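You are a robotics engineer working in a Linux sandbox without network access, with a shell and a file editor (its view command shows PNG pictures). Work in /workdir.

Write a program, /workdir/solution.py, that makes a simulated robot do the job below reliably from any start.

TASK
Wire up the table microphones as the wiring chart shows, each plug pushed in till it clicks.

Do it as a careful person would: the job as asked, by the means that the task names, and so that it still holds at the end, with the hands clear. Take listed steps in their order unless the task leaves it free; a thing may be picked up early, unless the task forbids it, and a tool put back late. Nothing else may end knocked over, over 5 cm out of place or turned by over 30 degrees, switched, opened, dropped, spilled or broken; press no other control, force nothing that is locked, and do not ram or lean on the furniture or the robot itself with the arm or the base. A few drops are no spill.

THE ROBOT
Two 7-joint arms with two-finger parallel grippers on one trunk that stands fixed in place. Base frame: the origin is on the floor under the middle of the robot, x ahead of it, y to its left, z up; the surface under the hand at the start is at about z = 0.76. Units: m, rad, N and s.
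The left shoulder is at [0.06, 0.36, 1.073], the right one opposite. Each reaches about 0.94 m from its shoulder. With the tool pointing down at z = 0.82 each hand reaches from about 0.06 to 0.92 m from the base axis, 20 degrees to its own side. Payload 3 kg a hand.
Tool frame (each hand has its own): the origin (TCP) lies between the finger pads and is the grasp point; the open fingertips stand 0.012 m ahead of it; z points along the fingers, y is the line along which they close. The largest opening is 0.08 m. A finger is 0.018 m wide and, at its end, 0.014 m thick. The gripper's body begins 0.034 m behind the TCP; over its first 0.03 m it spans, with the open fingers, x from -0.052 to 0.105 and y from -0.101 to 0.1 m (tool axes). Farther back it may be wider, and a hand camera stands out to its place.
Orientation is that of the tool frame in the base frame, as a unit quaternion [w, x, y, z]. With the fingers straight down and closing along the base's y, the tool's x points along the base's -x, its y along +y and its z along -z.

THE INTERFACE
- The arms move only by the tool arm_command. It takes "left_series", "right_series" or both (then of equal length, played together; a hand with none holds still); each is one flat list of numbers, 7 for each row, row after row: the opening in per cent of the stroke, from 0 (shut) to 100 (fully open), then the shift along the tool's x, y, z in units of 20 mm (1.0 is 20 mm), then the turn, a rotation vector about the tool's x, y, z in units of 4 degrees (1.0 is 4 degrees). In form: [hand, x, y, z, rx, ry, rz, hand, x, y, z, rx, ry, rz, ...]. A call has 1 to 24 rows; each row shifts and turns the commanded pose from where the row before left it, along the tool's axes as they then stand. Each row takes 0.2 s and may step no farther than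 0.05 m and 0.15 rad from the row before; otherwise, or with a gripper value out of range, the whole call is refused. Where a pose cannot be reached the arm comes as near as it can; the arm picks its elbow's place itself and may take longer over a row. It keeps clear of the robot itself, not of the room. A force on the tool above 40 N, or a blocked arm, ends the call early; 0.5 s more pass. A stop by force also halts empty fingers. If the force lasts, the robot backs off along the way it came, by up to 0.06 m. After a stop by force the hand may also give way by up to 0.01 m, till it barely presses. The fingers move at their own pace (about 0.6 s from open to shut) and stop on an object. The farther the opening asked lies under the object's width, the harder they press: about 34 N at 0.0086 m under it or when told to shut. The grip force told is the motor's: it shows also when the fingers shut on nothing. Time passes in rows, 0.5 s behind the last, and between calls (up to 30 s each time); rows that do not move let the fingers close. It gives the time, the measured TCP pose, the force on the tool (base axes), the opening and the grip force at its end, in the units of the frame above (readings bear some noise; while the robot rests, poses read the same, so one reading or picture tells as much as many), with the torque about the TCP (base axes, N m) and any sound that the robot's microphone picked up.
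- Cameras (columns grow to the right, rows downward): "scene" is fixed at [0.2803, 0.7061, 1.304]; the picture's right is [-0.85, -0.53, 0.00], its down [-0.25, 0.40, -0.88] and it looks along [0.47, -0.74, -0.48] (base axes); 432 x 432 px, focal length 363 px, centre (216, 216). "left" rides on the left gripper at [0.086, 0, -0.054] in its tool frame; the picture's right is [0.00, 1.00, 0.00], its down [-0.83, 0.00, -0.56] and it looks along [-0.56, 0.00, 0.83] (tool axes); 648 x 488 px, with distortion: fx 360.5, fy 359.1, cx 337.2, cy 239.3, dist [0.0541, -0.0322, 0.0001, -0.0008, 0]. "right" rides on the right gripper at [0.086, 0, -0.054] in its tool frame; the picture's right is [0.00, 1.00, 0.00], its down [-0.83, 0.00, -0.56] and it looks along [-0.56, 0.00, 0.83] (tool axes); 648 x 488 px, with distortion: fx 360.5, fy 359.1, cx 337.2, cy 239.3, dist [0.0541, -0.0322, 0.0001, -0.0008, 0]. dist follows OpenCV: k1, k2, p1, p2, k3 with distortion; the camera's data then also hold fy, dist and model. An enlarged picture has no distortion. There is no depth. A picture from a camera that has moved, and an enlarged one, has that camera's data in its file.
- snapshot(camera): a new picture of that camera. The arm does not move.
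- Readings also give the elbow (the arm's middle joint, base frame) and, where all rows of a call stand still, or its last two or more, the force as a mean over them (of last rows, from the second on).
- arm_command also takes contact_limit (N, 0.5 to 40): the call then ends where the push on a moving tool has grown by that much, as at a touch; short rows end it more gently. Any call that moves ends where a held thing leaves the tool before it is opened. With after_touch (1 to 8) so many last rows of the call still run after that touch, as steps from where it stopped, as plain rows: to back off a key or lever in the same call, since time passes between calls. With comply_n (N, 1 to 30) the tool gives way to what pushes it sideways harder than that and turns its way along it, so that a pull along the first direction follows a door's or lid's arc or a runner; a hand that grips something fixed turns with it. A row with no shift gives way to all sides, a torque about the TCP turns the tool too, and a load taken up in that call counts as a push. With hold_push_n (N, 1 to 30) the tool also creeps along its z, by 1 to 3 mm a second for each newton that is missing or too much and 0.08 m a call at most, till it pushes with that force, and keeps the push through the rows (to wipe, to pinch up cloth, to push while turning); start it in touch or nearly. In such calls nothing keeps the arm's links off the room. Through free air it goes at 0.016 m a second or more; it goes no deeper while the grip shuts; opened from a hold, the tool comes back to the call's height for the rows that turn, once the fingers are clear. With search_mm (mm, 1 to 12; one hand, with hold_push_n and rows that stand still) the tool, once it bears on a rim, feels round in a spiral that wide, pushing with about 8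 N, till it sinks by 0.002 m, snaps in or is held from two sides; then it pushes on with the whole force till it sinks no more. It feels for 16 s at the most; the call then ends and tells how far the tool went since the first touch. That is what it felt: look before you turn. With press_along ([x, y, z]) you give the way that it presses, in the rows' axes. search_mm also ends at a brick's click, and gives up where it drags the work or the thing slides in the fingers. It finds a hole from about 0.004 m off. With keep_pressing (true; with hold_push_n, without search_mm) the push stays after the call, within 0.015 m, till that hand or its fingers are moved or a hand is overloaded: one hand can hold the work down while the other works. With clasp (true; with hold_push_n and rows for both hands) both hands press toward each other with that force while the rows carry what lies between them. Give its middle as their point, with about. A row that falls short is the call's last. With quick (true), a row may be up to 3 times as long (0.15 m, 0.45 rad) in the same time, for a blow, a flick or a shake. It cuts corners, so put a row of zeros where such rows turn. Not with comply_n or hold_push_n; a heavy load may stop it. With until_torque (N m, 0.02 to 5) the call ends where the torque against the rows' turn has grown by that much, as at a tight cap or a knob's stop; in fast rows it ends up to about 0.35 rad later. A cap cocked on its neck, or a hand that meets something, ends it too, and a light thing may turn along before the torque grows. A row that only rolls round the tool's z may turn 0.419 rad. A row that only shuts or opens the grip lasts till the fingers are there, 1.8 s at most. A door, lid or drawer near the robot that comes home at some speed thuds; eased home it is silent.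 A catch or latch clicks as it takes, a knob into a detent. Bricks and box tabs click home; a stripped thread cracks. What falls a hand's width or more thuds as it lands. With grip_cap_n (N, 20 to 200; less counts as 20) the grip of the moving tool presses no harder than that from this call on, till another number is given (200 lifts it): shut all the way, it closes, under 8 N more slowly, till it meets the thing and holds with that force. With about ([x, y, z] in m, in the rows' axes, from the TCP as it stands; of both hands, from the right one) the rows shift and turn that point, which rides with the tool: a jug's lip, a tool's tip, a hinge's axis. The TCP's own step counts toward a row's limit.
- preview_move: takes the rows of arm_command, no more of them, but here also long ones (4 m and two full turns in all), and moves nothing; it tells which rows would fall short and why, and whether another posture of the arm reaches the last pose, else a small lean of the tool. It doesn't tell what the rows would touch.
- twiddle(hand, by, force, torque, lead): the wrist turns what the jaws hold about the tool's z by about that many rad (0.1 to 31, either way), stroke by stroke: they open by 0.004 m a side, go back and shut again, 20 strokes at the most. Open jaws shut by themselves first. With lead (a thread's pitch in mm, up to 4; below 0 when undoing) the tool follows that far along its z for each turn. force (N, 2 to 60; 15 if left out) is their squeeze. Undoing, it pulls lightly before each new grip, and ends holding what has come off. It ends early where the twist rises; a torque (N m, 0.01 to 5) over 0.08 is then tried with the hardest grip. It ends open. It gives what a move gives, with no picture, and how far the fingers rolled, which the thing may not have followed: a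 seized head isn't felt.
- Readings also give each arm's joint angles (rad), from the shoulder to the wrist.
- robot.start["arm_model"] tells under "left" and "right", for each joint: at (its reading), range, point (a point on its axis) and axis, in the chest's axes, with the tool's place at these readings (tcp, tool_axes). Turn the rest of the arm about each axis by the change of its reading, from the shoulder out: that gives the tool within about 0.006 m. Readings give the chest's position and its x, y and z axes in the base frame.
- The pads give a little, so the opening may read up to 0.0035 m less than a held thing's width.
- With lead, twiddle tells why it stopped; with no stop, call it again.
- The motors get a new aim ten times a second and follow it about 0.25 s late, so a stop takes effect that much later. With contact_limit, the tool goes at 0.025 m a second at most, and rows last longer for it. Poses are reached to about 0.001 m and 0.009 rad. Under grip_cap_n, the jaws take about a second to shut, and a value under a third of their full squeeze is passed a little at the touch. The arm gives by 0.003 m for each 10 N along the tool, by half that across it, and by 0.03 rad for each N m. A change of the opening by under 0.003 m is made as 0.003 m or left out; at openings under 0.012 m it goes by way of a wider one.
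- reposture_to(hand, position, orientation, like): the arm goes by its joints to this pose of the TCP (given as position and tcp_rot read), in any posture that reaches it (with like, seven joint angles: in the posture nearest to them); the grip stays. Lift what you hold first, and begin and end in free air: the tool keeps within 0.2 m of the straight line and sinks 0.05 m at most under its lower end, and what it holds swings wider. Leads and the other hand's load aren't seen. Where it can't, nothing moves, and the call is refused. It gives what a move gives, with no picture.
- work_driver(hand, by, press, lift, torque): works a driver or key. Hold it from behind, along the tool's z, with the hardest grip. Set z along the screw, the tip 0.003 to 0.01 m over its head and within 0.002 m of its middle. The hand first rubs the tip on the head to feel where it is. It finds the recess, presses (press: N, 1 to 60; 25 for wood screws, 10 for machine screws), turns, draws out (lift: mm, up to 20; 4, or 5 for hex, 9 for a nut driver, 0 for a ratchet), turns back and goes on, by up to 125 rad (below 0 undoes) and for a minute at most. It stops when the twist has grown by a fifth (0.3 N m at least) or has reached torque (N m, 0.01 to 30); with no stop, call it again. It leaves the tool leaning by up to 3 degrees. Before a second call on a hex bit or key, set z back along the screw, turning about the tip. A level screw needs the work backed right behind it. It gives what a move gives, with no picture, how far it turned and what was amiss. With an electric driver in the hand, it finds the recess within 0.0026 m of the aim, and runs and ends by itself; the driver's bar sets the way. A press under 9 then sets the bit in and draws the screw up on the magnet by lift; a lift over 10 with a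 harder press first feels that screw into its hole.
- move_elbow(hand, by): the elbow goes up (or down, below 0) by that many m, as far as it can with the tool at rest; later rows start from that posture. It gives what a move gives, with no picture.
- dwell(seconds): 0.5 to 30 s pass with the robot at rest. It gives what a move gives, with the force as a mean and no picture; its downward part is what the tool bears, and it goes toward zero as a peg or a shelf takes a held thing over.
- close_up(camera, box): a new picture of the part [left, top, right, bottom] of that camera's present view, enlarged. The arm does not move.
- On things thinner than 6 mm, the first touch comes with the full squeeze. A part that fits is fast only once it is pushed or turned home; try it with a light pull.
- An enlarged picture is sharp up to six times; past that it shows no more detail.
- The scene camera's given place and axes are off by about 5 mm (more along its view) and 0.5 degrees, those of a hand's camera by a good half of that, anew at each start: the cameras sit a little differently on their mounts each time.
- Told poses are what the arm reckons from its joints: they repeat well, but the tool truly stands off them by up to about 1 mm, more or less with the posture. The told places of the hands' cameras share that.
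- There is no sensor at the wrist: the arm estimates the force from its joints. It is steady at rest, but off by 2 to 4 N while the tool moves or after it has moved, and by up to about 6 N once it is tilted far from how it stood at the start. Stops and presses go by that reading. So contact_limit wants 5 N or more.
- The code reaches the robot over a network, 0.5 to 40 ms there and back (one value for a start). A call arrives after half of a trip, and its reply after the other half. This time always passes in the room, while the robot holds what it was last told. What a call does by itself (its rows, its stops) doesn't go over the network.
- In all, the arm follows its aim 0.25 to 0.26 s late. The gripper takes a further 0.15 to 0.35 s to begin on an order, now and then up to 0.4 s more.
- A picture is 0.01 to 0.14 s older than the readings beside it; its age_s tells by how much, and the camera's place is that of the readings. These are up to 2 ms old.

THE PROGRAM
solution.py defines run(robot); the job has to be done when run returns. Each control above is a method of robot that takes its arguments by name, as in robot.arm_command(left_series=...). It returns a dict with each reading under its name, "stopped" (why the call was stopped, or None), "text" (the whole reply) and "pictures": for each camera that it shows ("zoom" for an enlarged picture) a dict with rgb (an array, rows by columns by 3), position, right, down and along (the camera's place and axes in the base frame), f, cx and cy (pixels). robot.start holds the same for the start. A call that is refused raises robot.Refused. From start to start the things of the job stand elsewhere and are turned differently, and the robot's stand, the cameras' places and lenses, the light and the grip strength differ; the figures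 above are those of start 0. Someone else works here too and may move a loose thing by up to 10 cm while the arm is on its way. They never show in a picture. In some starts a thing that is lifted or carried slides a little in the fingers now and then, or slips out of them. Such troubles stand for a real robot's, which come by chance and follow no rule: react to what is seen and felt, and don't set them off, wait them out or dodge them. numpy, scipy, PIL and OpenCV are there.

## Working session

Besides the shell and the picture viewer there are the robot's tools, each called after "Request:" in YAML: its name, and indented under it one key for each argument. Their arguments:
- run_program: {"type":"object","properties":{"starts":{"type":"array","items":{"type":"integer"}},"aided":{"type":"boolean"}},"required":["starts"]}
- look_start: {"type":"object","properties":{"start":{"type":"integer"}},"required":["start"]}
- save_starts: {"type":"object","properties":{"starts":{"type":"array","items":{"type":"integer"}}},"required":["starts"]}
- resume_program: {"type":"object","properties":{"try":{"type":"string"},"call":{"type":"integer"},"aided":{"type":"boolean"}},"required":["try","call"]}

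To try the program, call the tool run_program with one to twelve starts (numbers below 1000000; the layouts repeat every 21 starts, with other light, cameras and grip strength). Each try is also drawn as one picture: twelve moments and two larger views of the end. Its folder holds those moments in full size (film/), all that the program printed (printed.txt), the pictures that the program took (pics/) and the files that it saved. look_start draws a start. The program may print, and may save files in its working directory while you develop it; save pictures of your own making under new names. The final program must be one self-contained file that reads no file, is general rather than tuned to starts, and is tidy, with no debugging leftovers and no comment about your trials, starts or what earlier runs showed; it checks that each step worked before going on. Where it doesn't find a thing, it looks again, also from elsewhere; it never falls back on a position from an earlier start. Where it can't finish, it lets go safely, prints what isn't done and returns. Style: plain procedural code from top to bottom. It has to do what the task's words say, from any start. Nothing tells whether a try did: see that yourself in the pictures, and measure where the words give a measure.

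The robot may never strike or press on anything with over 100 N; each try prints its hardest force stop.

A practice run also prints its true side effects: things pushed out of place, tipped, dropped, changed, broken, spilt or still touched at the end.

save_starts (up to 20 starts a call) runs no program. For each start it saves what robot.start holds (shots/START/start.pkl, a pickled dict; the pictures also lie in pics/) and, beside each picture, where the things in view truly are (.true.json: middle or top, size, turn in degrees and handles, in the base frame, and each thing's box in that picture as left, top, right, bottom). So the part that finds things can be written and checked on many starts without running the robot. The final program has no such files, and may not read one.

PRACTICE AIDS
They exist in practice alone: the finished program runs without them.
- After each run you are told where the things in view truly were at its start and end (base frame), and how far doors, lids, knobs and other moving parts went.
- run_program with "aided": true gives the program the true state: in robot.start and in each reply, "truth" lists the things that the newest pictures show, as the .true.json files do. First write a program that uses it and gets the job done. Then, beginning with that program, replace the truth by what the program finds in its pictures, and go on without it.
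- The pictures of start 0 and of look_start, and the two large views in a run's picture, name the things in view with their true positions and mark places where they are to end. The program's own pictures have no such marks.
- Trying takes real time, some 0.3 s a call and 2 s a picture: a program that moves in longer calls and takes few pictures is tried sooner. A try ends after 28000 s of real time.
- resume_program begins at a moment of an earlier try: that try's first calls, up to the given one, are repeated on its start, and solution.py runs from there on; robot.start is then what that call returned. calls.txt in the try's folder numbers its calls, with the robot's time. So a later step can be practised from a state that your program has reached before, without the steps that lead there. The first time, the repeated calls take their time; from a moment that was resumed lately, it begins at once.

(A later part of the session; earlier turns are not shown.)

```bash
cd /workdir; cat src/g_plan.py
```

```text
# ---------------------------------------------------------------- choosing the next step

def crowding(plug, grip):
    """How much lies where the fingers and the camera come down for this grip."""
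    tilt, _, back, lift, _ = grip
    axes = level_axes(plug['heading'])

    def most(layer, along, across):
        patch = np.stack(np.meshgrid(along, np.append(across, -across), 0.0), -1)
        return map_at(layer, plug['place'] + patch @ axes.T).max()

    fingers = np.linspace(-0.006, 0.012, 6) - back, np.linspace(0.015, 0.028, 6)
    camera = np.linspace(-0.125, -0.075, 9) - back, np.linspace(0.003, 0.024, 4)
    return (2.5 * most('plugs', *fingers) + (0.7 if lift > 0.005 else 2) * most('cords', *fingers)
            + (2 * most('plugs', *camera) if tilt > 25 else 0))


def under_loop(place):
    """Whether a place lies where the cord between two wired sockets hangs."""
    for pair in CHART:
        if all(socket in state['wired'] for socket in pair):
            one, two = (plug_in(socket)['place'] for socket in pair)
            middle = (one + two) / 2
            if abs(place[1] - middle[1]) < abs(one[1] - two[1]) / 2 + 0.032 and place[0] > middle[0] - 0.155:
                return True
    return False


def socket_costs(socket):
    """The hands and grips that can put a plug into a socket, each with a cost for being cramped there."""
    plug = plug_in(socket, 0.0 if socket in STACK_SOCKETS else 0.006)
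    costs = {}
    for grip in UPRIGHT_GRIPS + LOW_GRIPS:
        there = grip_stance(plug, grip)[:3]
        for hand in SIDE:
            if hand_room(*there) > -0.004 and reaches(hand, *there):
                costs[hand, grip] = max(0.006 - hand_room(*there), 0) / (0.008 if socket in STACK_SOCKETS else 0.003)
    return costs


def cheapest_grip(plug, allowed):
    """Cost, hand and grip of the best way to take a plug, out of the allowed hands and grips."""
    options = [(np.inf, None, None)]
    for grip in UPRIGHT_GRIPS + LOW_GRIPS + ROLLED_GRIPS:
        there = grip_stance(plug, grip)
        hands = [hand for hand in SIDE if (hand, grip) in allowed and reaches(hand, *there)]
        room = hand_room(*there) if hands else 0
        if room > 0.002:
            failures = sum(np.linalg.norm(place - plug['place']) < 0.012 and (1 + (failed == grip)) for place, failed in state['failed'] if failed)
            cost = (grip[4] + crowding(plug.get('raked from', plug), grip) + max(0.006 - room, 0) / 0.004
                    + 3.5 * failures + 7 * under_loop(plug['place']) + 5 * ('guessed' in plug))
            options += [(cost + allowed[hand, grip] + 0.3 * (hand != state['working']), hand, grip) for hand in hands]
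    return min(options, key=lambda option: option[0])


def trailed(plug, ends):
    """Where a lead's loose plug comes to lie when the other end of its cord is taken along these places."""
    place, heading = plug['place'], plug['heading']
    for begin, end in zip(ends, ends[1:]):
        for share in np.linspace(0.2, 1, 5):
            away = at_height(place - begin - share * (end - begin), 0)
            pulled = np.linalg.norm(away) - (CORD_LENGTH + 0.015)
            if pulled > 0:
                place = place - pulled * away / np.linalg.norm(away)
                heading += wrap(heading_of(away) - heading) * min(pulled / 0.05, 1)
    return {**plug, 'place': place, 'heading': heading}


def plug_steps(plugs, pair, allowed):
    """The ways to put one of a lead's plugs into one of the pair's open sockets: cost, plug, socket, hand and grip."""
    steps = []
    for plug, other in (plugs, plugs[::-1]):
        for socket, partner in (pair, pair[::-1]):
            if 'socket' in plug or socket in state['wired'] or (plug_in(socket)['place'][2] > LOW_Z and partner not in state['wired']):
                continue
            cost, hand, grip = cheapest_grip(plug, allowed[socket])
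            if 'socket' not in other and cost < np.inf:
                home = plug_in(socket)
                bend = home['place'] - 0.06 * ahead(home['heading'])
                span = np.linalg.norm((other['place'] - bend)[:2])
                bend += 0.04 * (bend - other['place']) / span
                rest = trailed(other, [boot_end(plug), bend])
                crossed = (rest['place'][1] - home['place'][1]) * (plug_in(partner)['place'][1] - home['place'][1]) < 0
                doubled = (other['place'] - plug['place']) @ (other['place'] - home['place']) < 0
                cost += (25 * max(0.24 - span, 0) + 4 * max(span - 0.28, 0) + 2 * crossed + 8 * doubled
                         + min(cheapest_grip(rest, allowed[partner])[0], 2.5 + cheapest_grip(rest, allowed[None])[0], 8))
            steps.append((cost, plug, socket, hand, grip))
    return steps


def best_place(plug, other, hand, grip, pair, allowed):
    """Where to lay a plug so that its lead is easiest to plug in from there: cost and the plug as it would lie."""
    options = [(np.inf, plug)]
    for x in np.arange(0.615, 0.73, 0.022):
        for y in plug['place'][1] + np.arange(-0.28, 0.29, 0.04):
            place = np.array([x, y, PLUG_Z])
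            if 'socket' in other:
                rest, away = other, place - (other['place'] - 0.07 * ahead(other['heading']))
                fits = 0.13 < np.linalg.norm(away[:2]) < 0.235
            else:
                rest = trailed(other, [boot_end(plug), place])
                away = place - rest['place']
                fits = np.linalg.norm(away) > 0.26
            moved = {**plug, 'place': place, 'heading': heading_of(away)}
            there = grip_stance(moved, grip)[:3]
            if fits and -0.73 < y < 0.56 and np.linalg.norm(place - plug['place']) > 0.03 and reaches(hand, *there) and hand_room(*there) > 0.006:
                patch = place + np.stack(np.meshgrid(*[np.linspace(-1, 1, 13)] * 2, 0), -1) * [0.03, 0.018, 0] @ level_axes(moved['heading']).T
                under = 2 * map_at('cords', patch[4:-4]).max() + 15 * map_at('plugs', patch).max()
                after = min(step[0] for step in plug_steps((moved, rest), pair, allowed))
                options.append((after + under + 3 * np.linalg.norm(place - plug['place']), moved))
    return min(options, key=lambda option: option[0])


def best_stroke(lead, plug, other, pair, allowed):
    """How to draw a cord aside with shut fingers, so that this plug of it comes to lie better: cost, hand, begin and end."""
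    cord = np.column_stack([lead['cord'], np.full(len(lead['cord']), TABLE_Z + 0.0161)])
    strokes, stuck = [(np.inf, None)], cheapest_grip(plug, allowed[None])[0] > 5
    for before, spot, after in zip(cord[::2], cord[2::2], cord[4::2]):
        far = np.linalg.norm((spot - plug['place'])[:2])
        for across in (leftward(heading_of(after - before)), leftward(heading_of(before - after))) if far < 0.17 else ():
            begin = spot - (0.014 + 0.006 * abs(across[1])) * across
            for length in (0.05, 0.07, 0.09, 0.11, 0.13):
                end = begin + length * across
                hands = [hand for hand in SIDE if reaches(hand, begin, 0, 20) and reaches(hand, end, 0, 20)]
                if (not hands or end[0] < min(TABLE_EDGE_X + 0.06, begin[0]) or min(hand_room(begin, 0, 20), hand_room(end, 0, 20)) < 0.003
                        or 'socket' in other and np.linalg.norm(end - other['place']) > CORD_LENGTH - 0.02):
                    break
                moved = {**plug, 'place': plug['place'] + (length - 0.016) * np.clip(1.05 - 5 * far, 0, 0.8) * across, 'raked from': plug}
                then = min([step[0] for step in plug_steps((moved, other), pair, allowed) if step[1] is moved] + [np.inf])
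                if stuck:
                    nearer = abs(plug['place'][0] - 0.65) - abs(moved['place'][0] - 0.65)
                    then = min(then, 6 + cheapest_grip(moved, allowed[None])[0], 15 - 40 * nearer)
                way = np.linspace(begin, end, 16)
                cost = (then + 20 * length + 10 * abs(far - 0.06) + 3 * map_at('plugs', way).max() + 1.5 * map_at('cords', way[:1])[0]
                        + 0.7 * map_at('cords', way[8:]).max() + 4 * (under_loop(begin) or under_loop(end))
                        + 2 * sum(np.linalg.norm(place - begin) < 0.02 for place, grip in state['failed'] if not grip))
                strokes.append((cost, hands[0], begin, end))
    return min(strokes, key=lambda stroke: stroke[0])


# ---------------------------------------------------------------- the job

CHART = [('control LINE', 'seat 1 IN'), ('seat 1 OUT', 'seat 2 IN'), ('seat 2 OUT', 'seat 3 IN'),
         ('seat 3 OUT', 'seat 4 IN'), ('control USB', 'call box USB'), ('control REC', 'recorder IN')]


def note_wired(socket):
    state['wired'].append(socket)
    state['latched'][socket] = state['clicked']
    note_obstacles()


def plug_up(plug, socket, hand, grip):
    """Takes a plug from the table to a socket and pushes it home."""
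    state['clicked'] = False
    if not measure_socket(hand, socket):
        dbg('  socket not seen')
        if socket not in STACK_SOCKETS and squeeze_home(socket):
            note_wired(socket)
        return
    held = pick_up(hand, plug, grip)
    if held and start_plug(held, socket):
        if socket in STACK_SOCKETS:
            stays = push_home(held, socket)
        else:
            leave_started(held, socket)
            stays = state['clicked'] or squeeze_home(socket)
        if stays:
            note_wired(socket)


def move_plug(plug, hand, grip, moved):
    held = pick_up(hand, plug, grip)
    if held:
        carry(held, {**moved, 'place': moved['place'] + 0.02 * UP})
        lay_down(held)


def next_step(leads, pair):
    """Plugs in the easiest plug; where none is easy, moves or rakes one to a better place first."""
    allowed = {socket: socket_costs(socket) for socket in pair}
    allowed[None] = {(hand, grip): 0.0 for hand in SIDE for grip in UPRIGHT_GRIPS + ROLLED_GRIPS}
    steps = [(np.inf, None)]
    for lead in leads:
        # Leads that lie near the units go first, before wired cords come to hang over them.
        lead['rank'] = 12 * (0.75 - lead['cord'][:, 0].mean()) if len(leads) > 1 else 0.0
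        unsure = 6 * ('socket' in lead['plugs'][0] and lead['margin'] < 3)
        steps += [(cost + lead['rank'] + unsure, plug_up, *how) for cost, *how in plug_steps(lead['plugs'], pair, allowed)]
    for lead in leads:
        for plug, other in (lead['plugs'], lead['plugs'][::-1]):
            extra = 3 + lead['rank'] + state['moves']
            if 'socket' not in plug and extra + 1 < min(step[0] for step in steps):
                cost, hand, grip = cheapest_grip(plug, allowed[None])
                if extra + cost < min(step[0] for step in steps):
                    then, moved = best_place(plug, other, hand, grip, pair, allowed)
                    steps.append((extra + cost + then, move_plug, plug, hand, grip, moved))
                cost, *stroke = best_stroke(lead, plug, other, pair, allowed)
                steps.append((extra + cost, rake, *stroke))
    cost, step, *details = min(steps, key=lambda step: step[0])
    dbg(' step', step and step.__name__, 'cost', cost, [(d['place'][:2], d['heading']) if isinstance(d, dict) else d for d in details[:5]], 'of', sorted((round(float(s[0]), 1), s[1].__name__[0]) for s in steps[1:])[:6])
    if step:
        state['moves'] += step is not plug_up
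        step(*details)


def wire(pair):
    """Joins two sockets with a lead, looking at the table anew before every step."""
    colour = plug_in(pair[0])['colour']
    state['moves'], misses = 0, 0
    for _ in range(12):
        done = [socket for socket in pair if socket in state['wired']]
        if len(done) == 2 or misses > 2:
            break
        scan_table(SIDE if misses else ['left' if pair[0] in STACK_SOCKETS else 'right'], 0.07 * (misses > 1))
        leads = find_leads(colour, *done, limit=36 + 18 * misses)
        if not leads and misses > 1:
            leads = half_seen_leads(colour, *done)
        dbg('SCAN', pair, done, [(round(float(l['cost'])), round(float(l['margin']))) for l in leads])
        misses = 0 if leads else misses + 1
        if leads:
            next_step(leads, pair)


def bars_a_socket(pair):
    """Whether this pair's upper plug would bar the way to a lower socket of the stack that comes before it."""
    return pair[1] in STACK_SOCKETS and any(lower in STACK_SOCKETS and lower not in state['wired'] for lower, _ in CHART[:CHART.index(pair)])


def run(robot):
    start(robot)
    sockets = [socket for pair in CHART for socket in pair]
    try:
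        for last in (False, False, True) if survey_units() else ():
            for pair in CHART:
                if last or not bars_a_socket(pair):
                    wire(pair)
            check_sockets()
            if len(state['wired']) == len(sockets):
                break
    except robot.Refused as refusal:
        print('A move was refused:', refusal)
        if state['held']:
            lay_down(state['held'])
    for hand in SIDE:
        park(hand)
    missing = [socket for socket in sockets if not (socket in state['wired'] and state['latched'][socket])]
    dbg('END', missing)
    print('Not plugged in till it clicked: ' + ', '.join(missing) if missing else 'All leads are plugged in.')
```

```bash
cd /workdir; cat src/c_units.py src/e_moves.py
```

```text
# ---------------------------------------------------------------- units and their sockets

LOW_Z, HIGH_Z = 0.784, 0.840
# Each socket: its colour, how far left of its unit's middle it is, and its height.
STACK_SOCKETS = {'control LINE': ('blue', -0.095, LOW_Z), 'control USB': ('white', -0.010, LOW_Z),
                 'control REC': ('red', 0.085, LOW_Z), 'call box USB': ('white', -0.056, HIGH_Z),
                 'recorder IN': ('red', 0.033, HIGH_Z), 'recorder PHONES': ('red', 0.093, HIGH_Z)}
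SEAT_SOCKETS = {'IN': ('blue', 0.032, LOW_Z), 'OUT': ('blue', -0.032, LOW_Z)}
STACK_SIZE, SEAT_SIZE = (0.130, 0.244, 0.114), (0.120, 0.116, 0.0545)
PLATE_HOLE = {'blue': (0.0148, 0.0112), 'white': (0.0134, 0.0058), 'red': (0.0055, 0.0055)}


def colour_level(rgb, colour):
    red, green, blue = np.moveaxis(rgb, -1, 0)
    if colour == 'blue':
        return np.maximum(blue - np.maximum(red, (red + green) / 2), 0)
    if colour == 'red':
        return np.maximum(red - 1.75 * green + 0.25 * blue, 0)
    return np.minimum(np.minimum(red, green), blue)


def plate_pattern(colour, across, up, soft):
    """How strongly a socket's plate shows its colour at these offsets from its middle."""
    def box(width, height):
        return (np.clip((width / 2 - np.abs(across)) / soft + 0.5, 0, 1)
                * np.clip((height / 2 - np.abs(up)) / soft + 0.5, 0, 1))
    face = 0.65 if colour == 'white' else 0.0
    return face + (1 - face) * box(0.022, 0.017) - box(*PLATE_HOLE[colour])


def plate_map(view, colour, places):
    """How well a plate fits the picture at each of these places."""
    level = blur(colour_level(view['rgb'], colour), 0.8)
    across, up = (a.ravel() for a in np.meshgrid(np.array([-13, -9, -4.5, 0, 4.5, 9, 13]) / 1000,
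                                                 np.array([-10.5, -7, -2, 2, 7, 10.5]) / 1000))
    pattern = plate_pattern(colour, across, up, 0.002)
    pattern = (pattern - pattern.mean()) / np.linalg.norm(pattern - pattern.mean())
    middle = project(view, places)
    rise = project(view, places + 0.01 * UP) - middle
    best = np.zeros(places.shape[:-1])
    for heading in (-20, 0, 20):
        side = project(view, places + 0.01 * leftward(heading)) - middle
        values = np.stack([sample(level, middle + 100 * (a * side + u * rise)) for a, u in zip(across, up)], -1)
        values -= values.mean(-1, keepdims=True)
        best = np.maximum(best, values @ pattern / np.sqrt((values ** 2).sum(-1) + 300))
    return best * sample(clear_of_fingers(view), middle)


def find_plates(views, colour, z=LOW_Z):
    """The empty sockets of a colour at this height, from left to right."""
    x, y = np.meshgrid(np.arange(0.68, 0.92, 0.002), np.arange(-0.80, 0.50, 0.0015), indexing='ij')
    places = np.dstack([x, y, np.full_like(x, z)])
    fit = np.max([plate_map(view, colour, places) for view in views], axis=0)
    peaks = (fit == ndimage.maximum_filter(fit, size=(41, 41))) & (fit > 0.72)
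    return sorted(places[peaks], key=lambda place: -place[1])


def make_unit(place, heading, size, sockets):
    return {'place': at_height(place, TABLE_Z), 'heading': heading, 'size': size, 'sockets': sockets}


def unit_of(socket):
    return next(unit for unit in state['units'].values() if socket in unit['sockets'])


def socket_place(unit, name):
    _, left, z = unit['sockets'][name]
    return at_height(unit['place'] + left * leftward(unit['heading']), z)


def find_units(views):
    """The stack of control unit, call box and recorder, and the four seats; None unless all are seen."""
    blues = find_plates(views, 'blue')
    span = STACK_SOCKETS['control REC'][1] - STACK_SOCKETS['control LINE'][1]
    pairs = [(red, blue) for red in find_plates(views, 'red') for blue in blues
             if red[1] > blue[1] and abs(np.linalg.norm(red - blue) - span) < 0.010]
    if not pairs:
        return None
    rec, line = pairs[0]
    heading = heading_of(rec - line) - 90
    units = {'stack': make_unit(line - STACK_SOCKETS['control LINE'][1] * leftward(heading), heading,
                                STACK_SIZE, STACK_SOCKETS)}
    rest = [blue for blue in blues if blue[1] < line[1]]
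    while len(rest) > 1:
        left = rest.pop(0)
        if abs(np.linalg.norm(left - rest[0]) - 2 * SEAT_SOCKETS['IN'][1]) < 0.011:
            right, name = rest.pop(0), f'seat {len(units)}'
            units[name] = make_unit((left + right) / 2, heading_of(left - right) - 90, SEAT_SIZE,
                                    {f'{name} {port}': socket for port, socket in SEAT_SOCKETS.items()})
    return units if len(units) == 5 else None


def follow_unit(view, socket):
    """Shifts a unit that has been moved to where a picture shows this socket of it."""
    unit = unit_of(socket)
    colour, left, z = unit['sockets'][socket]
    others = project(view, np.array([socket_place(other, name) for other in state['units'].values()
                                     for name in other['sockets'] if name != socket]))
    shifts = [plate - socket_place(unit, socket) for plate in find_plates([view], colour, z)
              if np.linalg.norm(others - project(view, plate), axis=1).min() > 12]
    shifts = [shift for shift in shifts if np.linalg.norm(shift) < 0.12]
    if shifts:
        twin_on_right = any((kind, height) == (colour, z) and offset < left for kind, offset, height in unit['sockets'].values())
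        unit['place'] = unit['place'] + shifts[0 if twin_on_right else -1]
        dbg('  FOLLOW', socket, shifts)


def plate_ray(view, unit, name, within=0.007):
    """The direction in which the picture shows a socket's middle, or None."""
    colour, place, left = unit['sockets'][name][0], socket_place(unit, name), leftward(unit['heading'])
    grain, reach = 0.00025, int(within / 0.00025)
    across, up = np.meshgrid(np.arange(-54 - reach, 55 + reach) * grain, np.arange(-42 - reach, 43 + reach) * grain)
    pixels = project(view, place + across[..., None] * left + up[..., None] * UP)
    if sample(clear_of_fingers(view), pixels[reach:-reach, reach:-reach]).min() < 0.5:
        return None
    pattern = plate_pattern(colour, across, up, 0.0008)[reach:-reach, reach:-reach]
    fit = cv2.matchTemplate(sample(colour_level(view['rgb'], colour), pixels), pattern.astype(np.float32),
                            cv2.TM_CCOEFF_NORMED)
    if fit.max() < 0.7:
        return None
    crest = np.maximum(fit - fit.max() + 0.03, 0)
    row, column = np.array(ndimage.center_of_mass(crest)) - reach
    ray = place + grain * (column * left + row * UP) - view['origin']
    return ray / np.linalg.norm(ray)


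def fit_unit(unit, views):
    """Moves a unit to where the pictures show its sockets; returns the sightings."""
    def misses(x, sightings):
        trial = {**unit, 'place': at_height(x, TABLE_Z), 'heading': 1000 * x[2]}
        offsets = [np.cross(socket_place(trial, name) + x[3] * UP - view['origin'], ray) for name, view, ray in sightings]
        return 1000 * np.append(np.ravel(offsets), 0.5 * x[3])

    for _ in range(2):
        sightings = [(name, view, plate_ray(view, unit, name)) for name in unit['sockets'] for view in views]
        sightings = [sighting for sighting in sightings if sighting[2] is not None]
        if len({name for name, _, _ in sightings}) < 2:
            break
        x = least_squares(misses, [*unit['place'][:2], unit['heading'] / 1000, 0], args=(sightings,),
                          x_scale=1e-3, loss='soft_l1').x
        unit.update(place=at_height(x, TABLE_Z), heading=1000 * x[2], rise=x[3])
    return sightings


def face_heading(view, unit):
    """A unit's heading, from the edge that its light face makes with the table."""
    turn, back, left = np.meshgrid(np.arange(-15, 15.1, 0.25), np.arange(-0.008, 0.0081, 0.0004),
                                   np.linspace(-0.45, 0.45, 40) * unit['size'][1], indexing='ij')
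    heading = np.radians(unit['heading'] + turn)
    edge = (unit['place'] + back[..., None] * ahead(unit['heading'])
            + left[..., None] * np.stack([-np.sin(heading), np.cos(heading), 0 * heading], -1))
    level = np.log(blur(colour_level(view['rgb'], 'white'), 1.0) + 20)
    above, below = project(view, edge + 0.001 * UP), project(view, edge - 0.001 * UP)
    step = np.clip(sample(level, above) - sample(level, below), 0, 1) * sample(clear_of_fingers(view), below)
    return unit['heading'] + turn.flat[step.mean(-1).argmax() * turn.shape[-1]]


# ---------------------------------------------------------------- moving and looking

TRAVEL_Z, OVER_LOOPS_Z, CARRY_Z = 0.90, 0.882, 0.82
# Points on a hand in its tool frame: fingers, body, the nose on its front and the camera behind.
HAND_OUTLINE = np.array(
    [(x, y, z) for x in (-0.009, 0.009) for y, z in ((-0.045, -0.025), (-0.028, 0.012), (0, 0.012), (0.028, 0.012), (0.045, -0.025))]
    + [(x, y, z) for y in np.linspace(-0.101, 0.101, 15) for x, z in (
        (-0.03, -0.07), (-0.017, -0.034), (-0.006, -0.034), (0.006, -0.034), (0.017, -0.034), (0.0215, -0.046), (0.026, -0.058), (0.03, -0.07))]
    + [(-0.052, y, -0.046) for y in (-0.01, 0.01)]
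    + [(x, y, z) for y in (-0.02, 0, 0.02) for x, z in ((0.08, -0.034), (0.105, -0.064), (0.06, -0.06))])
# Where along the table each hand stops to look at the units, and down at the leads.
UNIT_STATIONS = {'right': (-0.52, -0.25), 'left': (0.0, 0.26)}
STATIONS = {'left': (0.37, 0.19, 0.01), 'right': (0.0, -0.20, -0.40, -0.60)}


def hand_room(point, *angles):
    """The least distance between a hand in this stance and the obstacles; below 0 where they overlap."""
    outline = point + HAND_OUTLINE @ tool_axes(*angles).T
    middles, axes, halves = state['obstacles']
    outside = np.abs((outline - middles[:, None]) @ axes) - halves[:, None]
    return (np.linalg.norm(np.maximum(outside, 0), axis=-1) + np.minimum(outside.max(-1), 0)).min()


def way_room(stances):
    return min(hand_room(*between(*ends, share)) for ends in zip(stances, stances[1:]) for share in np.linspace(0, 1, 16))


def note_obstacles():
    state['obstacles'] = [np.array(column) for column in zip(*obstacles())]


def travel(hand, point, heading, tilt, roll=0.0):
    """Takes an empty hand to a stance, over the top of whatever is between; the other one stands aside."""
    if state['working'] not in (None, hand):
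        park(state['working'])
    state['working'] = hand
    here = stance(hand)
    there = (point, wrist_heading(hand, point, heading), tilt, roll)
    level = max(TRAVEL_Z, min(here[0][2], point[2]))
    stances = [there]
    if here[0][2] < level - 0.005:
        stances.insert(0, (at_height(here[0], level), *here[1:]))
    if point[2] < level - 0.005:
        stances.insert(-1, (at_height(point, level), *there[1:]))
    return go(hand, stances)


def park(hand):
    state['working'] = None
    travel(hand, np.array([0.36, 0.36 * SIDE[hand], 0.98]), 0, 0)
    state['working'] = None


def survey_units():
    """Finds all units; where one is missed, looks again from other places."""
    views = []
    park('left')
    for x, z, aside in ((0.62, 0.925, 0.0), (0.58, 0.95, 0.10), (0.65, 0.91, -0.10)):
        for hand, stops in UNIT_STATIONS.items():
            seen = []
            for y in stops:
                travel(hand, np.array([x, y + aside, z]), 0, 22)
                seen.append(look(hand))
            calibrate(hand, seen + [state['first view'][hand]])
            views += seen
        state['units'] = find_units(views)
        if state['units']:
            for unit in state['units'].values():
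                fit_unit(unit, views)
                unit['first place'] = unit['place']
            note_obstacles()
            for view in views: dbg_keep(view, 'unit')
            return True
    return False


def scan_table(hands, aside=0.0):
    """Maps the table in front of these hands."""
    views = []
    for hand in sorted(hands, key=lambda hand: hand != state['working']):
        state['opening'][hand] = 0.08
        stops = STATIONS[hand]
        for y in stops if stance(hand)[0][1] > np.mean(stops) else stops[::-1]:
            travel(hand, np.array([0.655, y + aside * SIDE[hand], 1.0]), 0, -18)
            view = look(hand)
            dbg_keep(view, 'over')
            views.append(mark_colours(view))
    state['table'] = map_table(views)


def measure_socket(hand, socket):
    """Looks at a socket from close by and moves its unit to what is seen; tells whether it was found."""
    unit = unit_of(socket)
    for back, aside in ((0.05, 0.0), (0.07, 0.02), (0.06, -0.03), (0.05, 0.04)):
        if aside < 0:
            travel(hand, np.array([0.60, socket_place(unit, socket)[1], 0.94]), 0, 22)
            follow_unit(look(hand), socket)
        travel(hand, socket_place(unit, socket) + level_axes(unit['heading']) @ [-back, aside, 0.07], unit['heading'], 20)
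        view = look(hand)
        dbg_keep(view, 'socket')
        ray = plate_ray(view, unit, socket, 0.022)
        if ray is not None:
            was = dict(unit)
            for _ in range(2):
                mouth = view['origin'] + ray * (unit['sockets'][socket][2] - view['origin'][2]) / ray[2]
                unit['place'] = unit['place'] + mouth - socket_place(unit, socket)
                unit['heading'] = face_heading(view, unit)
                unit['place'] = unit['place'] + mouth - socket_place(unit, socket)
                finer = plate_ray(view, unit, socket, 0.004)
                ray = ray if finer is None else finer
            note_obstacles()
            dbg('  socket', socket, hand, 'moved', 1000 * (mouth - socket_place(was, socket))[:2], 'turned', unit['heading'] - was['heading'])
            return True
    return False


def check_sockets():
    """Looks along the units, and strikes the sockets that show empty off the wired ones."""
    for hand in sorted(SIDE, key=lambda hand: hand != state['working']):
        for y in UNIT_STATIONS[hand][::-1]:
            travel(hand, np.array([0.62, y, 0.925]), 0, 22)
            view = look(hand)
            dbg_keep(view, 'end')
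            for socket in state['wired'][:]:
                if abs(plug_in(socket)['place'][1] - y) < 0.2 and plate_ray(view, unit_of(socket), socket) is not None:
                    dbg('EMPTY', socket)
                    state['wired'].remove(socket)
    note_obstacles()
```

```bash
cd /workdir; cat src/d_leads.py; cat dev/dbg.py; cat dev/lg.py dev/shm.py dev/maps.py dev/t_step.py
```

```text
# ---------------------------------------------------------------- plugs and cords

PLUG_Z, CORD_Z, CORD_LENGTH = 0.7665, 0.7630, 0.284
BODY_LENGTH, BODY_HEIGHT, BOOT_LENGTH, BOOT_WIDTH = 0.026, 0.013, 0.010, 0.009
BODY_WIDTH = {'blue': 0.016, 'white': 0.016, 'red': 0.013}
TIP_LENGTH = {'blue': 0.013, 'white': 0.009, 'red': 0.014}
FULL_LEVEL = {'blue': 60.0, 'white': 110.0, 'red': 60.0}
MAP_CORNER, MAP_END, MAP_GRAIN = np.array([0.48, -0.84]), np.array([0.92, 0.70]), 0.001


def plug_in(socket, short_by=0.0):
    """The plug as it stands in a socket."""
    unit = unit_of(socket)
    return {'colour': unit['sockets'][socket][0], 'heading': unit['heading'], 'socket': socket,
            'place': socket_place(unit, socket) - (BODY_LENGTH / 2 + short_by) * ahead(unit['heading'])}


def boot_end(plug):
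    return plug['place'] - (BODY_LENGTH / 2 + BOOT_LENGTH) * ahead(plug['heading'])


def obstacles():
    """The units and the plugs in them as boxes: middle, axes and half sizes."""
    boxes = [(unit['place'] + unit['size'][0] / 2 * ahead(unit['heading']), level_axes(unit['heading']),
              np.array(unit['size']) * [0.5, 0.5, 1]) for unit in state['units'].values()]
    for plug in map(plug_in, state['wired']):
        boxes.append((plug['place'] - BOOT_LENGTH / 2 * ahead(plug['heading']), level_axes(plug['heading']),
                      np.array([0.020, 0.012, 0.009])))
    return boxes


def box_corners(half):
    return np.array([[x, y, z] for x in (-1, 1) for y in (-1, 1) for z in (-1, 1)]) * half


def mark_colours(view):
    """Adds to a picture from above how much each colour stands out in narrow things on the table."""
    view['free'] = clear_of_fingers(view)
    for middle, axes, half in obstacles():
        corners = middle + box_corners(half) @ axes.T
        corners[:, 2] = np.maximum(corners[:, 2], TABLE_Z + 0.012)
        if abs(middle[1] - view['origin'][1]) < 0.5:
            cv2.fillConvexPoly(view['free'], cv2.convexHull(project(view, corners).astype(np.int32)), 0)
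    for colour, full in FULL_LEVEL.items():
        level = blur(colour_level(view['rgb'], colour), 0.7)
        view[colour] = cv2.morphologyEx(level, cv2.MORPH_TOPHAT, np.ones((41, 41), np.uint8)) / full
    return view


def map_table(views):
    """Maps from above of how strongly the nearest picture shows each colour, and of the wide things among them.

    The lamps' reflections are white too, but they move with the camera: white has to show in two pictures.
    """
    x, y = np.meshgrid(*(np.arange(a, b, MAP_GRAIN) for a, b in zip(MAP_CORNER, MAP_END)), indexing='ij')
    places = np.dstack([x, y, np.full_like(x, PLUG_Z - 0.002)])
    pixels = [project(view, places) for view in views]
    distances = [np.where(sample(view['free'], seen) > 0.99, np.linalg.norm(places - view['origin'], axis=-1), 9)
                 for view, seen in zip(views, pixels)]
    order = np.argsort(distances + [0 * x + 5], axis=0)[:2]
    table = {}
    for colour in FULL_LEVEL:
        levels = np.array([sample(view[colour], seen) for view, seen in zip(views, pixels)] + [0 * x], np.float32)
        first, second = np.take_along_axis(levels, order, 0)
        table[colour] = np.where(order[1] < len(views), np.minimum(first, second), first) if colour == 'white' else first
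        table['wide', colour] = cv2.morphologyEx(table[colour], cv2.MORPH_OPEN,
                                                 cv2.getStructuringElement(cv2.MORPH_ELLIPSE, (9, 9)))
    table['cords'] = np.minimum(np.max([table[colour] for colour in FULL_LEVEL], axis=0), 1)
    table['plugs'] = np.minimum(np.max([table['wide', colour] for colour in FULL_LEVEL], axis=0), 1)
    return table


def map_at(layer, places):
    return sample(state['table'][layer], (places[..., 1::-1] - MAP_CORNER[::-1]) / MAP_GRAIN)


def plug_pattern(colour):
    """Points round a plug, along it and across, and how much of its colour each should show."""
    along, across = (a.ravel() for a in np.meshgrid(np.arange(-0.039, 0.034, 0.002), np.arange(-0.014, 0.0141, 0.002)))
    width = np.select([along > BODY_LENGTH / 2, along > -BODY_LENGTH / 2, along > -BODY_LENGTH / 2 - BOOT_LENGTH],
                      [-1, BODY_WIDTH[colour] + 0.001, 0.008], 0.005)
    shown = np.clip((width / 2 - np.abs(across)) / 0.003 + 0.5, 0, 1)
    if colour == 'white':
        shown[(along > BODY_LENGTH / 2) & (along < BODY_LENGTH / 2 + TIP_LENGTH[colour]) & (np.abs(across) < 0.007)] = 0.5
    return along, across, (shown - shown.mean()) / np.linalg.norm(shown - shown.mean())


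def find_plugs(colour):
    """What looks like a plug of this colour on the table, best seen first."""
    along, across, pattern = plug_pattern(colour)

    def best_fit(place, heading, shifts, turns):
        x, y, turn = (a.reshape(-1, 1) for a in np.meshgrid(place[0] + shifts, place[1] + shifts, heading + turns))
        cos, sin = np.cos(np.radians(turn)), np.sin(np.radians(turn))
        values = map_at(colour, np.stack([x + along * cos - across * sin, y + along * sin + across * cos], -1))
        values -= values.mean(1, keepdims=True)
        fit = values @ pattern / np.sqrt((values ** 2).sum(1) + 0.004 * len(pattern))
        return (x.flat[fit.argmax()], y.flat[fit.argmax()]), turn.flat[fit.argmax()], fit.max()

    wide = blur(state['table']['wide', colour], 4)
    wide[:int((TABLE_EDGE_X - 0.015 - MAP_CORNER[0]) / MAP_GRAIN)] = 0
    found = []
    for cell in np.argwhere((wide == ndimage.maximum_filter(wide, 13)) & (wide > 0.25)):
        place, heading, fit = best_fit(MAP_CORNER + MAP_GRAIN * cell, 0, np.arange(-0.009, 0.01, 0.003), np.arange(0, 360, 10))
        if fit > 0.55:
            place, heading, fit = best_fit(place, heading, np.arange(-0.003, 0.0031, 0.00075), np.arange(-9, 10, 1.5))
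            found.append({'colour': colour, 'place': at_height(place, PLUG_Z), 'heading': wrap(heading), 'fit': fit})
    plugs = []
    for plug in sorted(found, key=lambda plug: -plug['fit']):
        if plug['fit'] > 0.65 and all(np.linalg.norm(plug['place'] - other['place']) > 0.015 for other in plugs):
            plugs.append(plug)
    return plugs[:12]


def follow_cord(plug):
    """The likeliest ways of the cord that leaves a plug: for each length near a cord's, points, last headings and costs."""
    step, turns = 0.005, np.arange(-24, 25, 6)
    ways, headings, costs = boot_end(plug)[None, None, :2], np.array([plug['heading'] + 180.0]), np.zeros(1)
    ends = []
    for length in np.arange(step, CORD_LENGTH + 0.03, step):
        parent, turn = np.repeat(np.arange(len(costs)), len(turns)), np.tile(turns, len(costs))
        headings = headings[parent] + turn
        points = ways[parent, -1] + step * np.column_stack([np.cos(np.radians(headings)), np.sin(np.radians(headings))])
        # A cord that leaves a socket hangs in the air at first, and shows a little off its place.
        unsure = 'socket' in plug and length < 0.03
        costs = costs[parent] + (turn / 20) ** 2 + np.clip(1 - map_at(plug['colour'], points), 0, 0.1 if unsure else 1)
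        order = np.argsort(costs)
        cells = np.round(points[order] / 0.002) @ [1e3, 1e6] + headings[order] % 360 // 12
        keep = order[np.sort(np.unique(cells, return_index=True)[1])[:900]]
        ways, headings, costs = np.concatenate([ways[parent[keep]], points[keep, None]], 1), headings[keep], costs[keep]
        if length > CORD_LENGTH - 0.03:
            ends.append((ways, headings, costs + ((length - CORD_LENGTH) / 0.008) ** 2))
    return ends


def best_way(cord, other=None):
    """The cost and the points of a cord's likeliest way, to another plug if one is given."""
    best = (np.inf, None)
    for ways, headings, costs in cord:
        if other:
            costs = (costs + np.linalg.norm(ways[:, -1] - boot_end(other)[:2], axis=1) / 0.002
                     + (wrap(headings - other['heading']) / 20) ** 2)
        if costs.min() < best[0]:
            best = (costs.min(), ways[costs.argmin()])
    return best


def pairings(plugs, costs, limit):
    """All ways to pair off these plugs, with their cost; two plugs that are left over cost as much as the limit."""
    if not plugs:
        return [(0.0, [])]
    first, *rest = plugs
    ways = [(cost + limit / 2, pairs) for cost, pairs in pairings(rest, costs, limit)]
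    for other in rest:
        if costs[first, other] < limit:
            ways += [(cost + costs[first, other], pairs + [(first, other)])
                     for cost, pairs in pairings([plug for plug in rest if plug != other], costs, limit)]
    return ways


def find_leads(colour, socket=None, limit=36):
    """The loose leads of a colour, or the one that hangs from a socket.

    Each has its two plugs, its cord's points, and by how much this pairing beats any other.
    """
    plugs = ([plug_in(socket)] if socket else []) + find_plugs(colour)
    cords = [follow_cord(plug) for plug in plugs]
    ways = [[best_way(cord, plug) for plug in plugs] for cord in cords]
    costs = np.array([[cost for cost, _ in row] for row in ways]).reshape(len(plugs), len(plugs))
    doubt = np.array([40 * max(0.85 - plug.get('fit', 1), 0) for plug in plugs])
    costs = np.minimum(costs, costs.T) + doubt + doubt[:, None]
    (least, pairs), *others = sorted(pairings(list(range(len(plugs))), costs, limit))
    leads = [{'plugs': (plugs[a], plugs[b]), 'cord': min(ways[a][b], ways[b][a], key=lambda way: way[0])[1],
              'margin': next(cost for cost, rival in others if (a, b) not in rival) - least, 'cost': costs[a, b]}
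             for a, b in pairs]
    return [lead for lead in leads if lead['plugs'][0].get('socket') == socket]


def half_seen_leads(colour, socket=None):
    """The likeliest lead of which only one plug shows; the other one is taken to lie where its cord ends."""
    leads = []
    for plug in [plug_in(socket)] if socket else find_plugs(colour):
        cost, cord = best_way(follow_cord(plug))
        heading = heading_of(cord[-1] - cord[-2])
        place = at_height(cord[-1], PLUG_Z) + (BOOT_LENGTH + BODY_LENGTH / 2) * ahead(heading)
        if cost < 45:
            leads.append({'plugs': (plug, {'colour': colour, 'place': place, 'heading': heading, 'guessed': True}),
                          'cord': cord, 'margin': 0.0, 'cost': cost})
    return sorted(leads, key=lambda lead: lead['cost'])[:1]


def fit_plug(view, plug, spans):
    """Moves a plug till its outline fits a close picture.

    Spans: how far it may be off along, across and up (m), in heading and in pitch (degrees).
    """
    corners = box_corners(np.array([BODY_LENGTH, BODY_WIDTH[plug['colour']], BODY_HEIGHT]) / 2)
    axes, chance = level_axes(plug['heading']), np.random.default_rng(0)

    def outlines(changes):
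        turns = Rotation.from_euler('ZY', changes[:, 3:] * [1, -1], degrees=True).as_matrix()
        return project(view, plug['place'] + (changes[:, None, :3] + corners @ turns.transpose(0, 2, 1)) @ axes.T)

    level = blur(colour_level(view['rgb'], plug['colour']), 1.0)
    near = project(view, plug['place'] + chance.uniform(-0.012, 0.012, (400, 3)) * [1, 1, 0])
    level = np.minimum(level / max(0.8 * np.percentile(sample(level, near), 85), 0.5 * FULL_LEVEL[plug['colour']]), 1)
    best, spans = np.zeros(5), np.array(spans, float)
    for shrink, reach in ((1, 5.0), (0.5, 3.5), (0.25, 2.5), (0.15, 2.0), (0.08, 2.0)):
        changes = np.clip(best + shrink * spans * chance.uniform(-1, 1, (2000, 5)), -spans, spans)
        hull = cv2.convexHull(outlines(best[None])[0].astype(np.float32), returnPoints=False).ravel()
        begin = outlines(changes)[:, hull]
        run = np.roll(begin, -1, 1) - begin
        length = np.linalg.norm(run, axis=-1)
        outward = (np.stack([run[..., 1], -run[..., 0]], -1) / length[..., None])[:, :, None]
        edge = begin[:, :, None] + run[:, :, None] * np.linspace(0.06, 0.94, 9)[:, None]
        soft = blur(level, reach / 2.5)
        step = (sample(soft, edge - reach * outward) - sample(soft, edge + reach * outward)).mean(-1)
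        fit = (step * length).sum(1) / length.sum(1)
        best = changes[np.argsort(-fit)[:15]].mean(0)
    return {**plug, 'place': plug['place'] + axes @ best[:3], 'heading': plug['heading'] + best[3],
            'pitch': best[4], 'fit': fit.max()}

import pickle
DBG = {'n': 0}
np.set_printoptions(precision=4, suppress=True, linewidth=200)
def dbg(*a):
    def f(x):
        if isinstance(x, (float, np.floating)): return round(float(x), 3 if abs(x) < 1 else 1) if abs(x) > 0.03 else round(float(x), 4)
        if isinstance(x, np.ndarray): return [f(y) for y in x]
        if isinstance(x, (tuple, list)): return [f(y) for y in x]
        return x
    with open('log.txt', 'a') as o: print(f"[{state['now']['t']:.0f}|{DBG['n']}|c{DBG.get('calls', 0)}]", *[f(x) for x in a], file=o)
def dbg_keep(view, tag):
    DBG['n'] += 1
    v = dict(view); v['rgb'] = view['rgb'].astype(np.uint8); v['truth'] = state['now'].get('truth'); v['t'] = state['now']['t']
    v['units'] = state.get('units'); v['wired'] = list(state.get('wired', [])); v['held'] = state.get('held')
    v['state'] = {k: state[k] for k in ('heading', 'opening', 'mount', 'working', 'failed', 'moves') if k in state}; v['calls'] = DBG.get('calls', 0)
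    pickle.dump(v, open(f"v{DBG['n']:03d}_{tag}.pkl", 'wb'))
def dbg_look(hand, tag):
    v = look(hand); dbg_keep(v, tag); return v
def dbg_end():
    dbg('END', len(state['wired']))
    if state.get('units'):
        for hand, stops in (('left', (0.26, 0.0)), ('right', (-0.25, -0.52))):
            for y in stops: travel(hand, np.array([0.62, y, 0.925]), 0, 22); dbg_look(hand, 'end')
def V(*a): return np.array(a, float)
_call = call
def call(name, **arguments):
    DBG['calls'] = DBG.get('calls', 0) + 1
    return _call(name, **arguments)
def dbg_front(hand, socket):
    if socket not in STACK_SOCKETS: dbg_look(hand, 'front')
def dbg_true():
    out = []
    for t in state['now'].get('truth') or []:
        if 'plug' in t['name']:
            c = t['name'].split()[0]; h = t['yaw'] + 90
            out.append({'colour': c, 'heading': h, 'tilt': t['tilt'], 'place': np.array(t['centre']) - ahead(h) * (TIP_LENGTH[c] - BOOT_LENGTH) / 2})
    return out
import sys,re,glob
for d in sorted(glob.glob(f'/workdir/runs/{sys.argv[1]}')):
    print('==',d.split('/')[-1]); t0=float(sys.argv[2]) if len(sys.argv)>2 else 0; t1=float(sys.argv[3]) if len(sys.argv)>3 else 1e9
    sq=[]; push=[]; line=''
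    def flush():
        global sq,push,line
        if sq: line+=' sq'+sq[-1]; sq=[]
        if push: line+=' push '+' '.join(push[-3:]); push=[]
    for l in open(d+'/log.txt'):
        m=re.match(r'\[(\d+)\|(\d+)\|c(\d+)\] +(.*)',l.rstrip())
        if not m: continue
        t,n,c,b=m.groups()
        if not t0<=float(t)<=t1: continue
        N=[float(x) for x in re.findall(r'-?\d+\.?\d*(?:e-?\d+)?',b)]
        if re.match(r'\d+ \[',b):
            sq.append(f"{N[0]:.0f}:{N[1]:.0f}/{N[2]:.1f}"+('*' if 'SNAP' in b else f' g{N[7]:.0f}')); continue
        if b.startswith('push'): push.append(f"{N[0]:.0f}:{N[1]:.0f}"+('*' if 'True' in b else '')); continue
        flush()
        if b.startswith('SCAN'): print(line); line=f"[{t}|{n}|c{c}]"+(' NONE' if b.endswith('[]') else '')
        elif b.startswith('step'):
            b=re.sub(r"[\[\]',]",'',re.sub(r' of .*','',b[5:])); w=b.split()
            if w[0]=='plug_up':
                m=re.search(r'(seat \d \w+|control \w+|call box USB|recorder IN) (\w)\w+ (\d+) (-?\d+) (\S+)',b)
                line+=f" {m[1].replace('seat ','S').replace('control ','')} {m[2].upper()}{m[3]}{'r' if m[4]!='0' else ''}{'b' if m[5]=='0.015' else ''} c{float(w[2]):.0f} @{float(w[3]):.2f},{float(w[4]):.2f},{float(w[5]):.0f}"
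            else: line+=' '+re.sub(r'(\.\d\d)\d+',r'\1',b).replace(' 0.',' .').replace('-0.','-.').replace('cost ','c')[:80]
        elif b.startswith('socket not'): line+=' |SOCKET NOT SEEN'
        elif b.startswith('socket'): line+=f" |sock {N[-3]:.0f},{N[-2]:.0f},{N[-1]:.0f}" if max(map(abs,N[-3:]))>2.5 else ''
        elif b.startswith('hover'): line+=f" |hov {N[0]:.2f}" if N[0]<0.42 else ''
        elif b.startswith('gripped'): line+=f" w{1000*N[0]:.1f}" if not (14.7<1000*N[0]<15.4 or 11.7<1000*N[0]<12.4) else ''
        elif b.startswith('carry'): line+=f" way{N[0]:.0f}" if N[0] else ''
        elif b.startswith('stopped'): line+='' if 'as much as was asked' in b else ' STOP'+('40' if 'at 40' in b else '('+b.split('hand):')[-1][:45]+')')
        elif b.startswith('touch'): line+=f" t{N[0]:.1f}"+('*' if 'True' in b else '')
        elif b.startswith('deeper'): line+=f">{N[0]:.1f}"
        elif b.startswith('side'): line+=f" |side{n}"+(f" f{N[0]:.2f}" if N[0]<0.42 else '')+f" {N[1]:.0f},{N[2]:.1f},{N[3]:.0f}"
        elif b.startswith('squeeze'): line+=' OUTER' if 'OUTER' in b else ''
        elif b.startswith('['): pass
        else: line+=' |'+b[:110]
    flush(); print(line)
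# shm.py cols scale run:n,n,n run:n ...
import sys; sys.path.insert(0,'/workdir/dev')
from off import *
import numpy as np, cv2, os
ims=[]
for a in sys.argv[3:]:
    r,ns=a.split(':')
    for n in ns.split(','):
        f=glob.glob(f'/workdir/runs/*{r}/v{int(n):03d}_*.pkl'); f=sorted(f)[-1]
        v=pickle.load(open(f,'rb')); im=np.ascontiguousarray(v['rgb'][::-1,::-1]); cv2.putText(im,f"{r} {os.path.basename(f)[:-4]} t{v['t']:.0f}",(4,480),0,0.7,(0,255,0),2); ims.append(im)
sheet(ims,int(sys.argv[1]),scale=float(sys.argv[2]))
# maps.py RUN [regex on first view number] : true-colour top views of each scan
import sys,re; sys.path.insert(0,'/workdir/dev')
from data import *
g=load_src('a','b','c','d'); S=g['state']
r=glob.glob(f'/workdir/runs/{sys.argv[1]}')[0]; want=[int(x) for x in sys.argv[2].split(',')]; cols=int(sys.argv[3]) if len(sys.argv)>3 else 2
fs={int(f.split('/')[-1][1:4]):f for f in glob.glob(r+'/v*.pkl')}
ims=[]
for n in want:
    V=[]; k=n
    while k in fs and fs[k].endswith('over.pkl') and len(V)<6: V.append(loadv(fs[k])); k-=1
    ys=[v['origin'][1] for v in V]
    x,y=np.meshgrid(np.arange(0.90,0.48,-0.001),np.arange(max(ys)+0.22,min(ys)-0.25,-0.001),indexing='ij'); P=np.dstack([x,y,0*x+0.765])
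    best=np.full(x.shape,9.0); im=np.zeros(x.shape+(3,),np.uint8)
    for v in V:
        px=g['project'](v,P); d=np.where(g['sample'](g['clear_of_fingers'](v),px)>.99,np.linalg.norm(P-v['origin'],axis=-1),9); m=d<best
        im[m]=g['sample'](v['rgb'],px)[m]; best=np.minimum(best,d)
    cv2.putText(im,f"v{n} t{V[0]['t']:.0f} y0={max(ys)+0.22:.2f}",(4,410),0,0.6,(0,255,0),2); ims.append(im)
sheet(ims,cols,scale=float(sys.argv[4]) if len(sys.argv)>4 else 0.8)
# t_step.py RUN lastview pairindex : replay the planner on a saved scan
import sys; sys.path.insert(0,'/workdir/dev')
from data import *
g=load_src(); S=g['state']
def f(x):
    if isinstance(x,(float,np.floating)): return round(float(x),3)
    if isinstance(x,dict): return f([x['place'][:2],x['heading']])
    if isinstance(x,(np.ndarray,tuple,list)): return [f(y) for y in x]
    return x
g['dbg']=lambda *a: print(*f(a))
for n in ('plug_up','move_plug','rake','clear_plug'):
    def fn(*a,n=n): pass
    fn.__name__=n; g[n]=fn
def load(run,n,count=None):
    r=glob.glob(f'/workdir/runs/{run}')[0]; fs={int(x.split('/')[-1][1:4]):x for x in glob.glob(r+'/v*.pkl')}
    V=[loadv(fs[n])]; count=count or (3 if V[0]['hand']=='left' else 4)
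    V+=[loadv(fs[n-k]) for k in range(1,count)]
    v=V[0]; S.update(v['state']); S.update(units=v['units'],wired=v['wired']); g['note_obstacles']()
    S['table']=g['map_table']([g['mark_colours'](x) for x in V]); return V
if __name__=='__main__':
  for n in sys.argv[2].split(','):
    load(sys.argv[1],int(n)); pair=g['CHART'][int(sys.argv[3])]; done=[s for s in pair if s in S['wired']]
    leads=g['find_leads'](g['plug_in'](pair[0])['colour'],*done)
    allowed={s:g['socket_costs'](s) for s in pair}; allowed[None]={(h,gr):0.0 for h in ('left','right') for gr in g['UPRIGHT_GRIPS']+g['ROLLED_GRIPS']}
    if len(sys.argv)>4:
      for s in pair: print(s,f(list(allowed[s].items())))
      for l in leads:
        for p in l['plugs']:
            if 'socket' in p: continue
            print('plug',f(p))
            for gr in g['UPRIGHT_GRIPS']+g['LOW_GRIPS']+g['ROLLED_GRIPS']:
                t=g['grip_stance'](p,gr); print('   ',gr[:3],'room',f(g['hand_room'](*t)),'crowd',f(g['crowding'](p,gr)),[h for h in ('left','right') if g['reaches'](h,*t)])
        for st in g['plug_steps'](l['plugs'],pair,allowed): print(f(st))
    g['next_step'](leads,pair)
```

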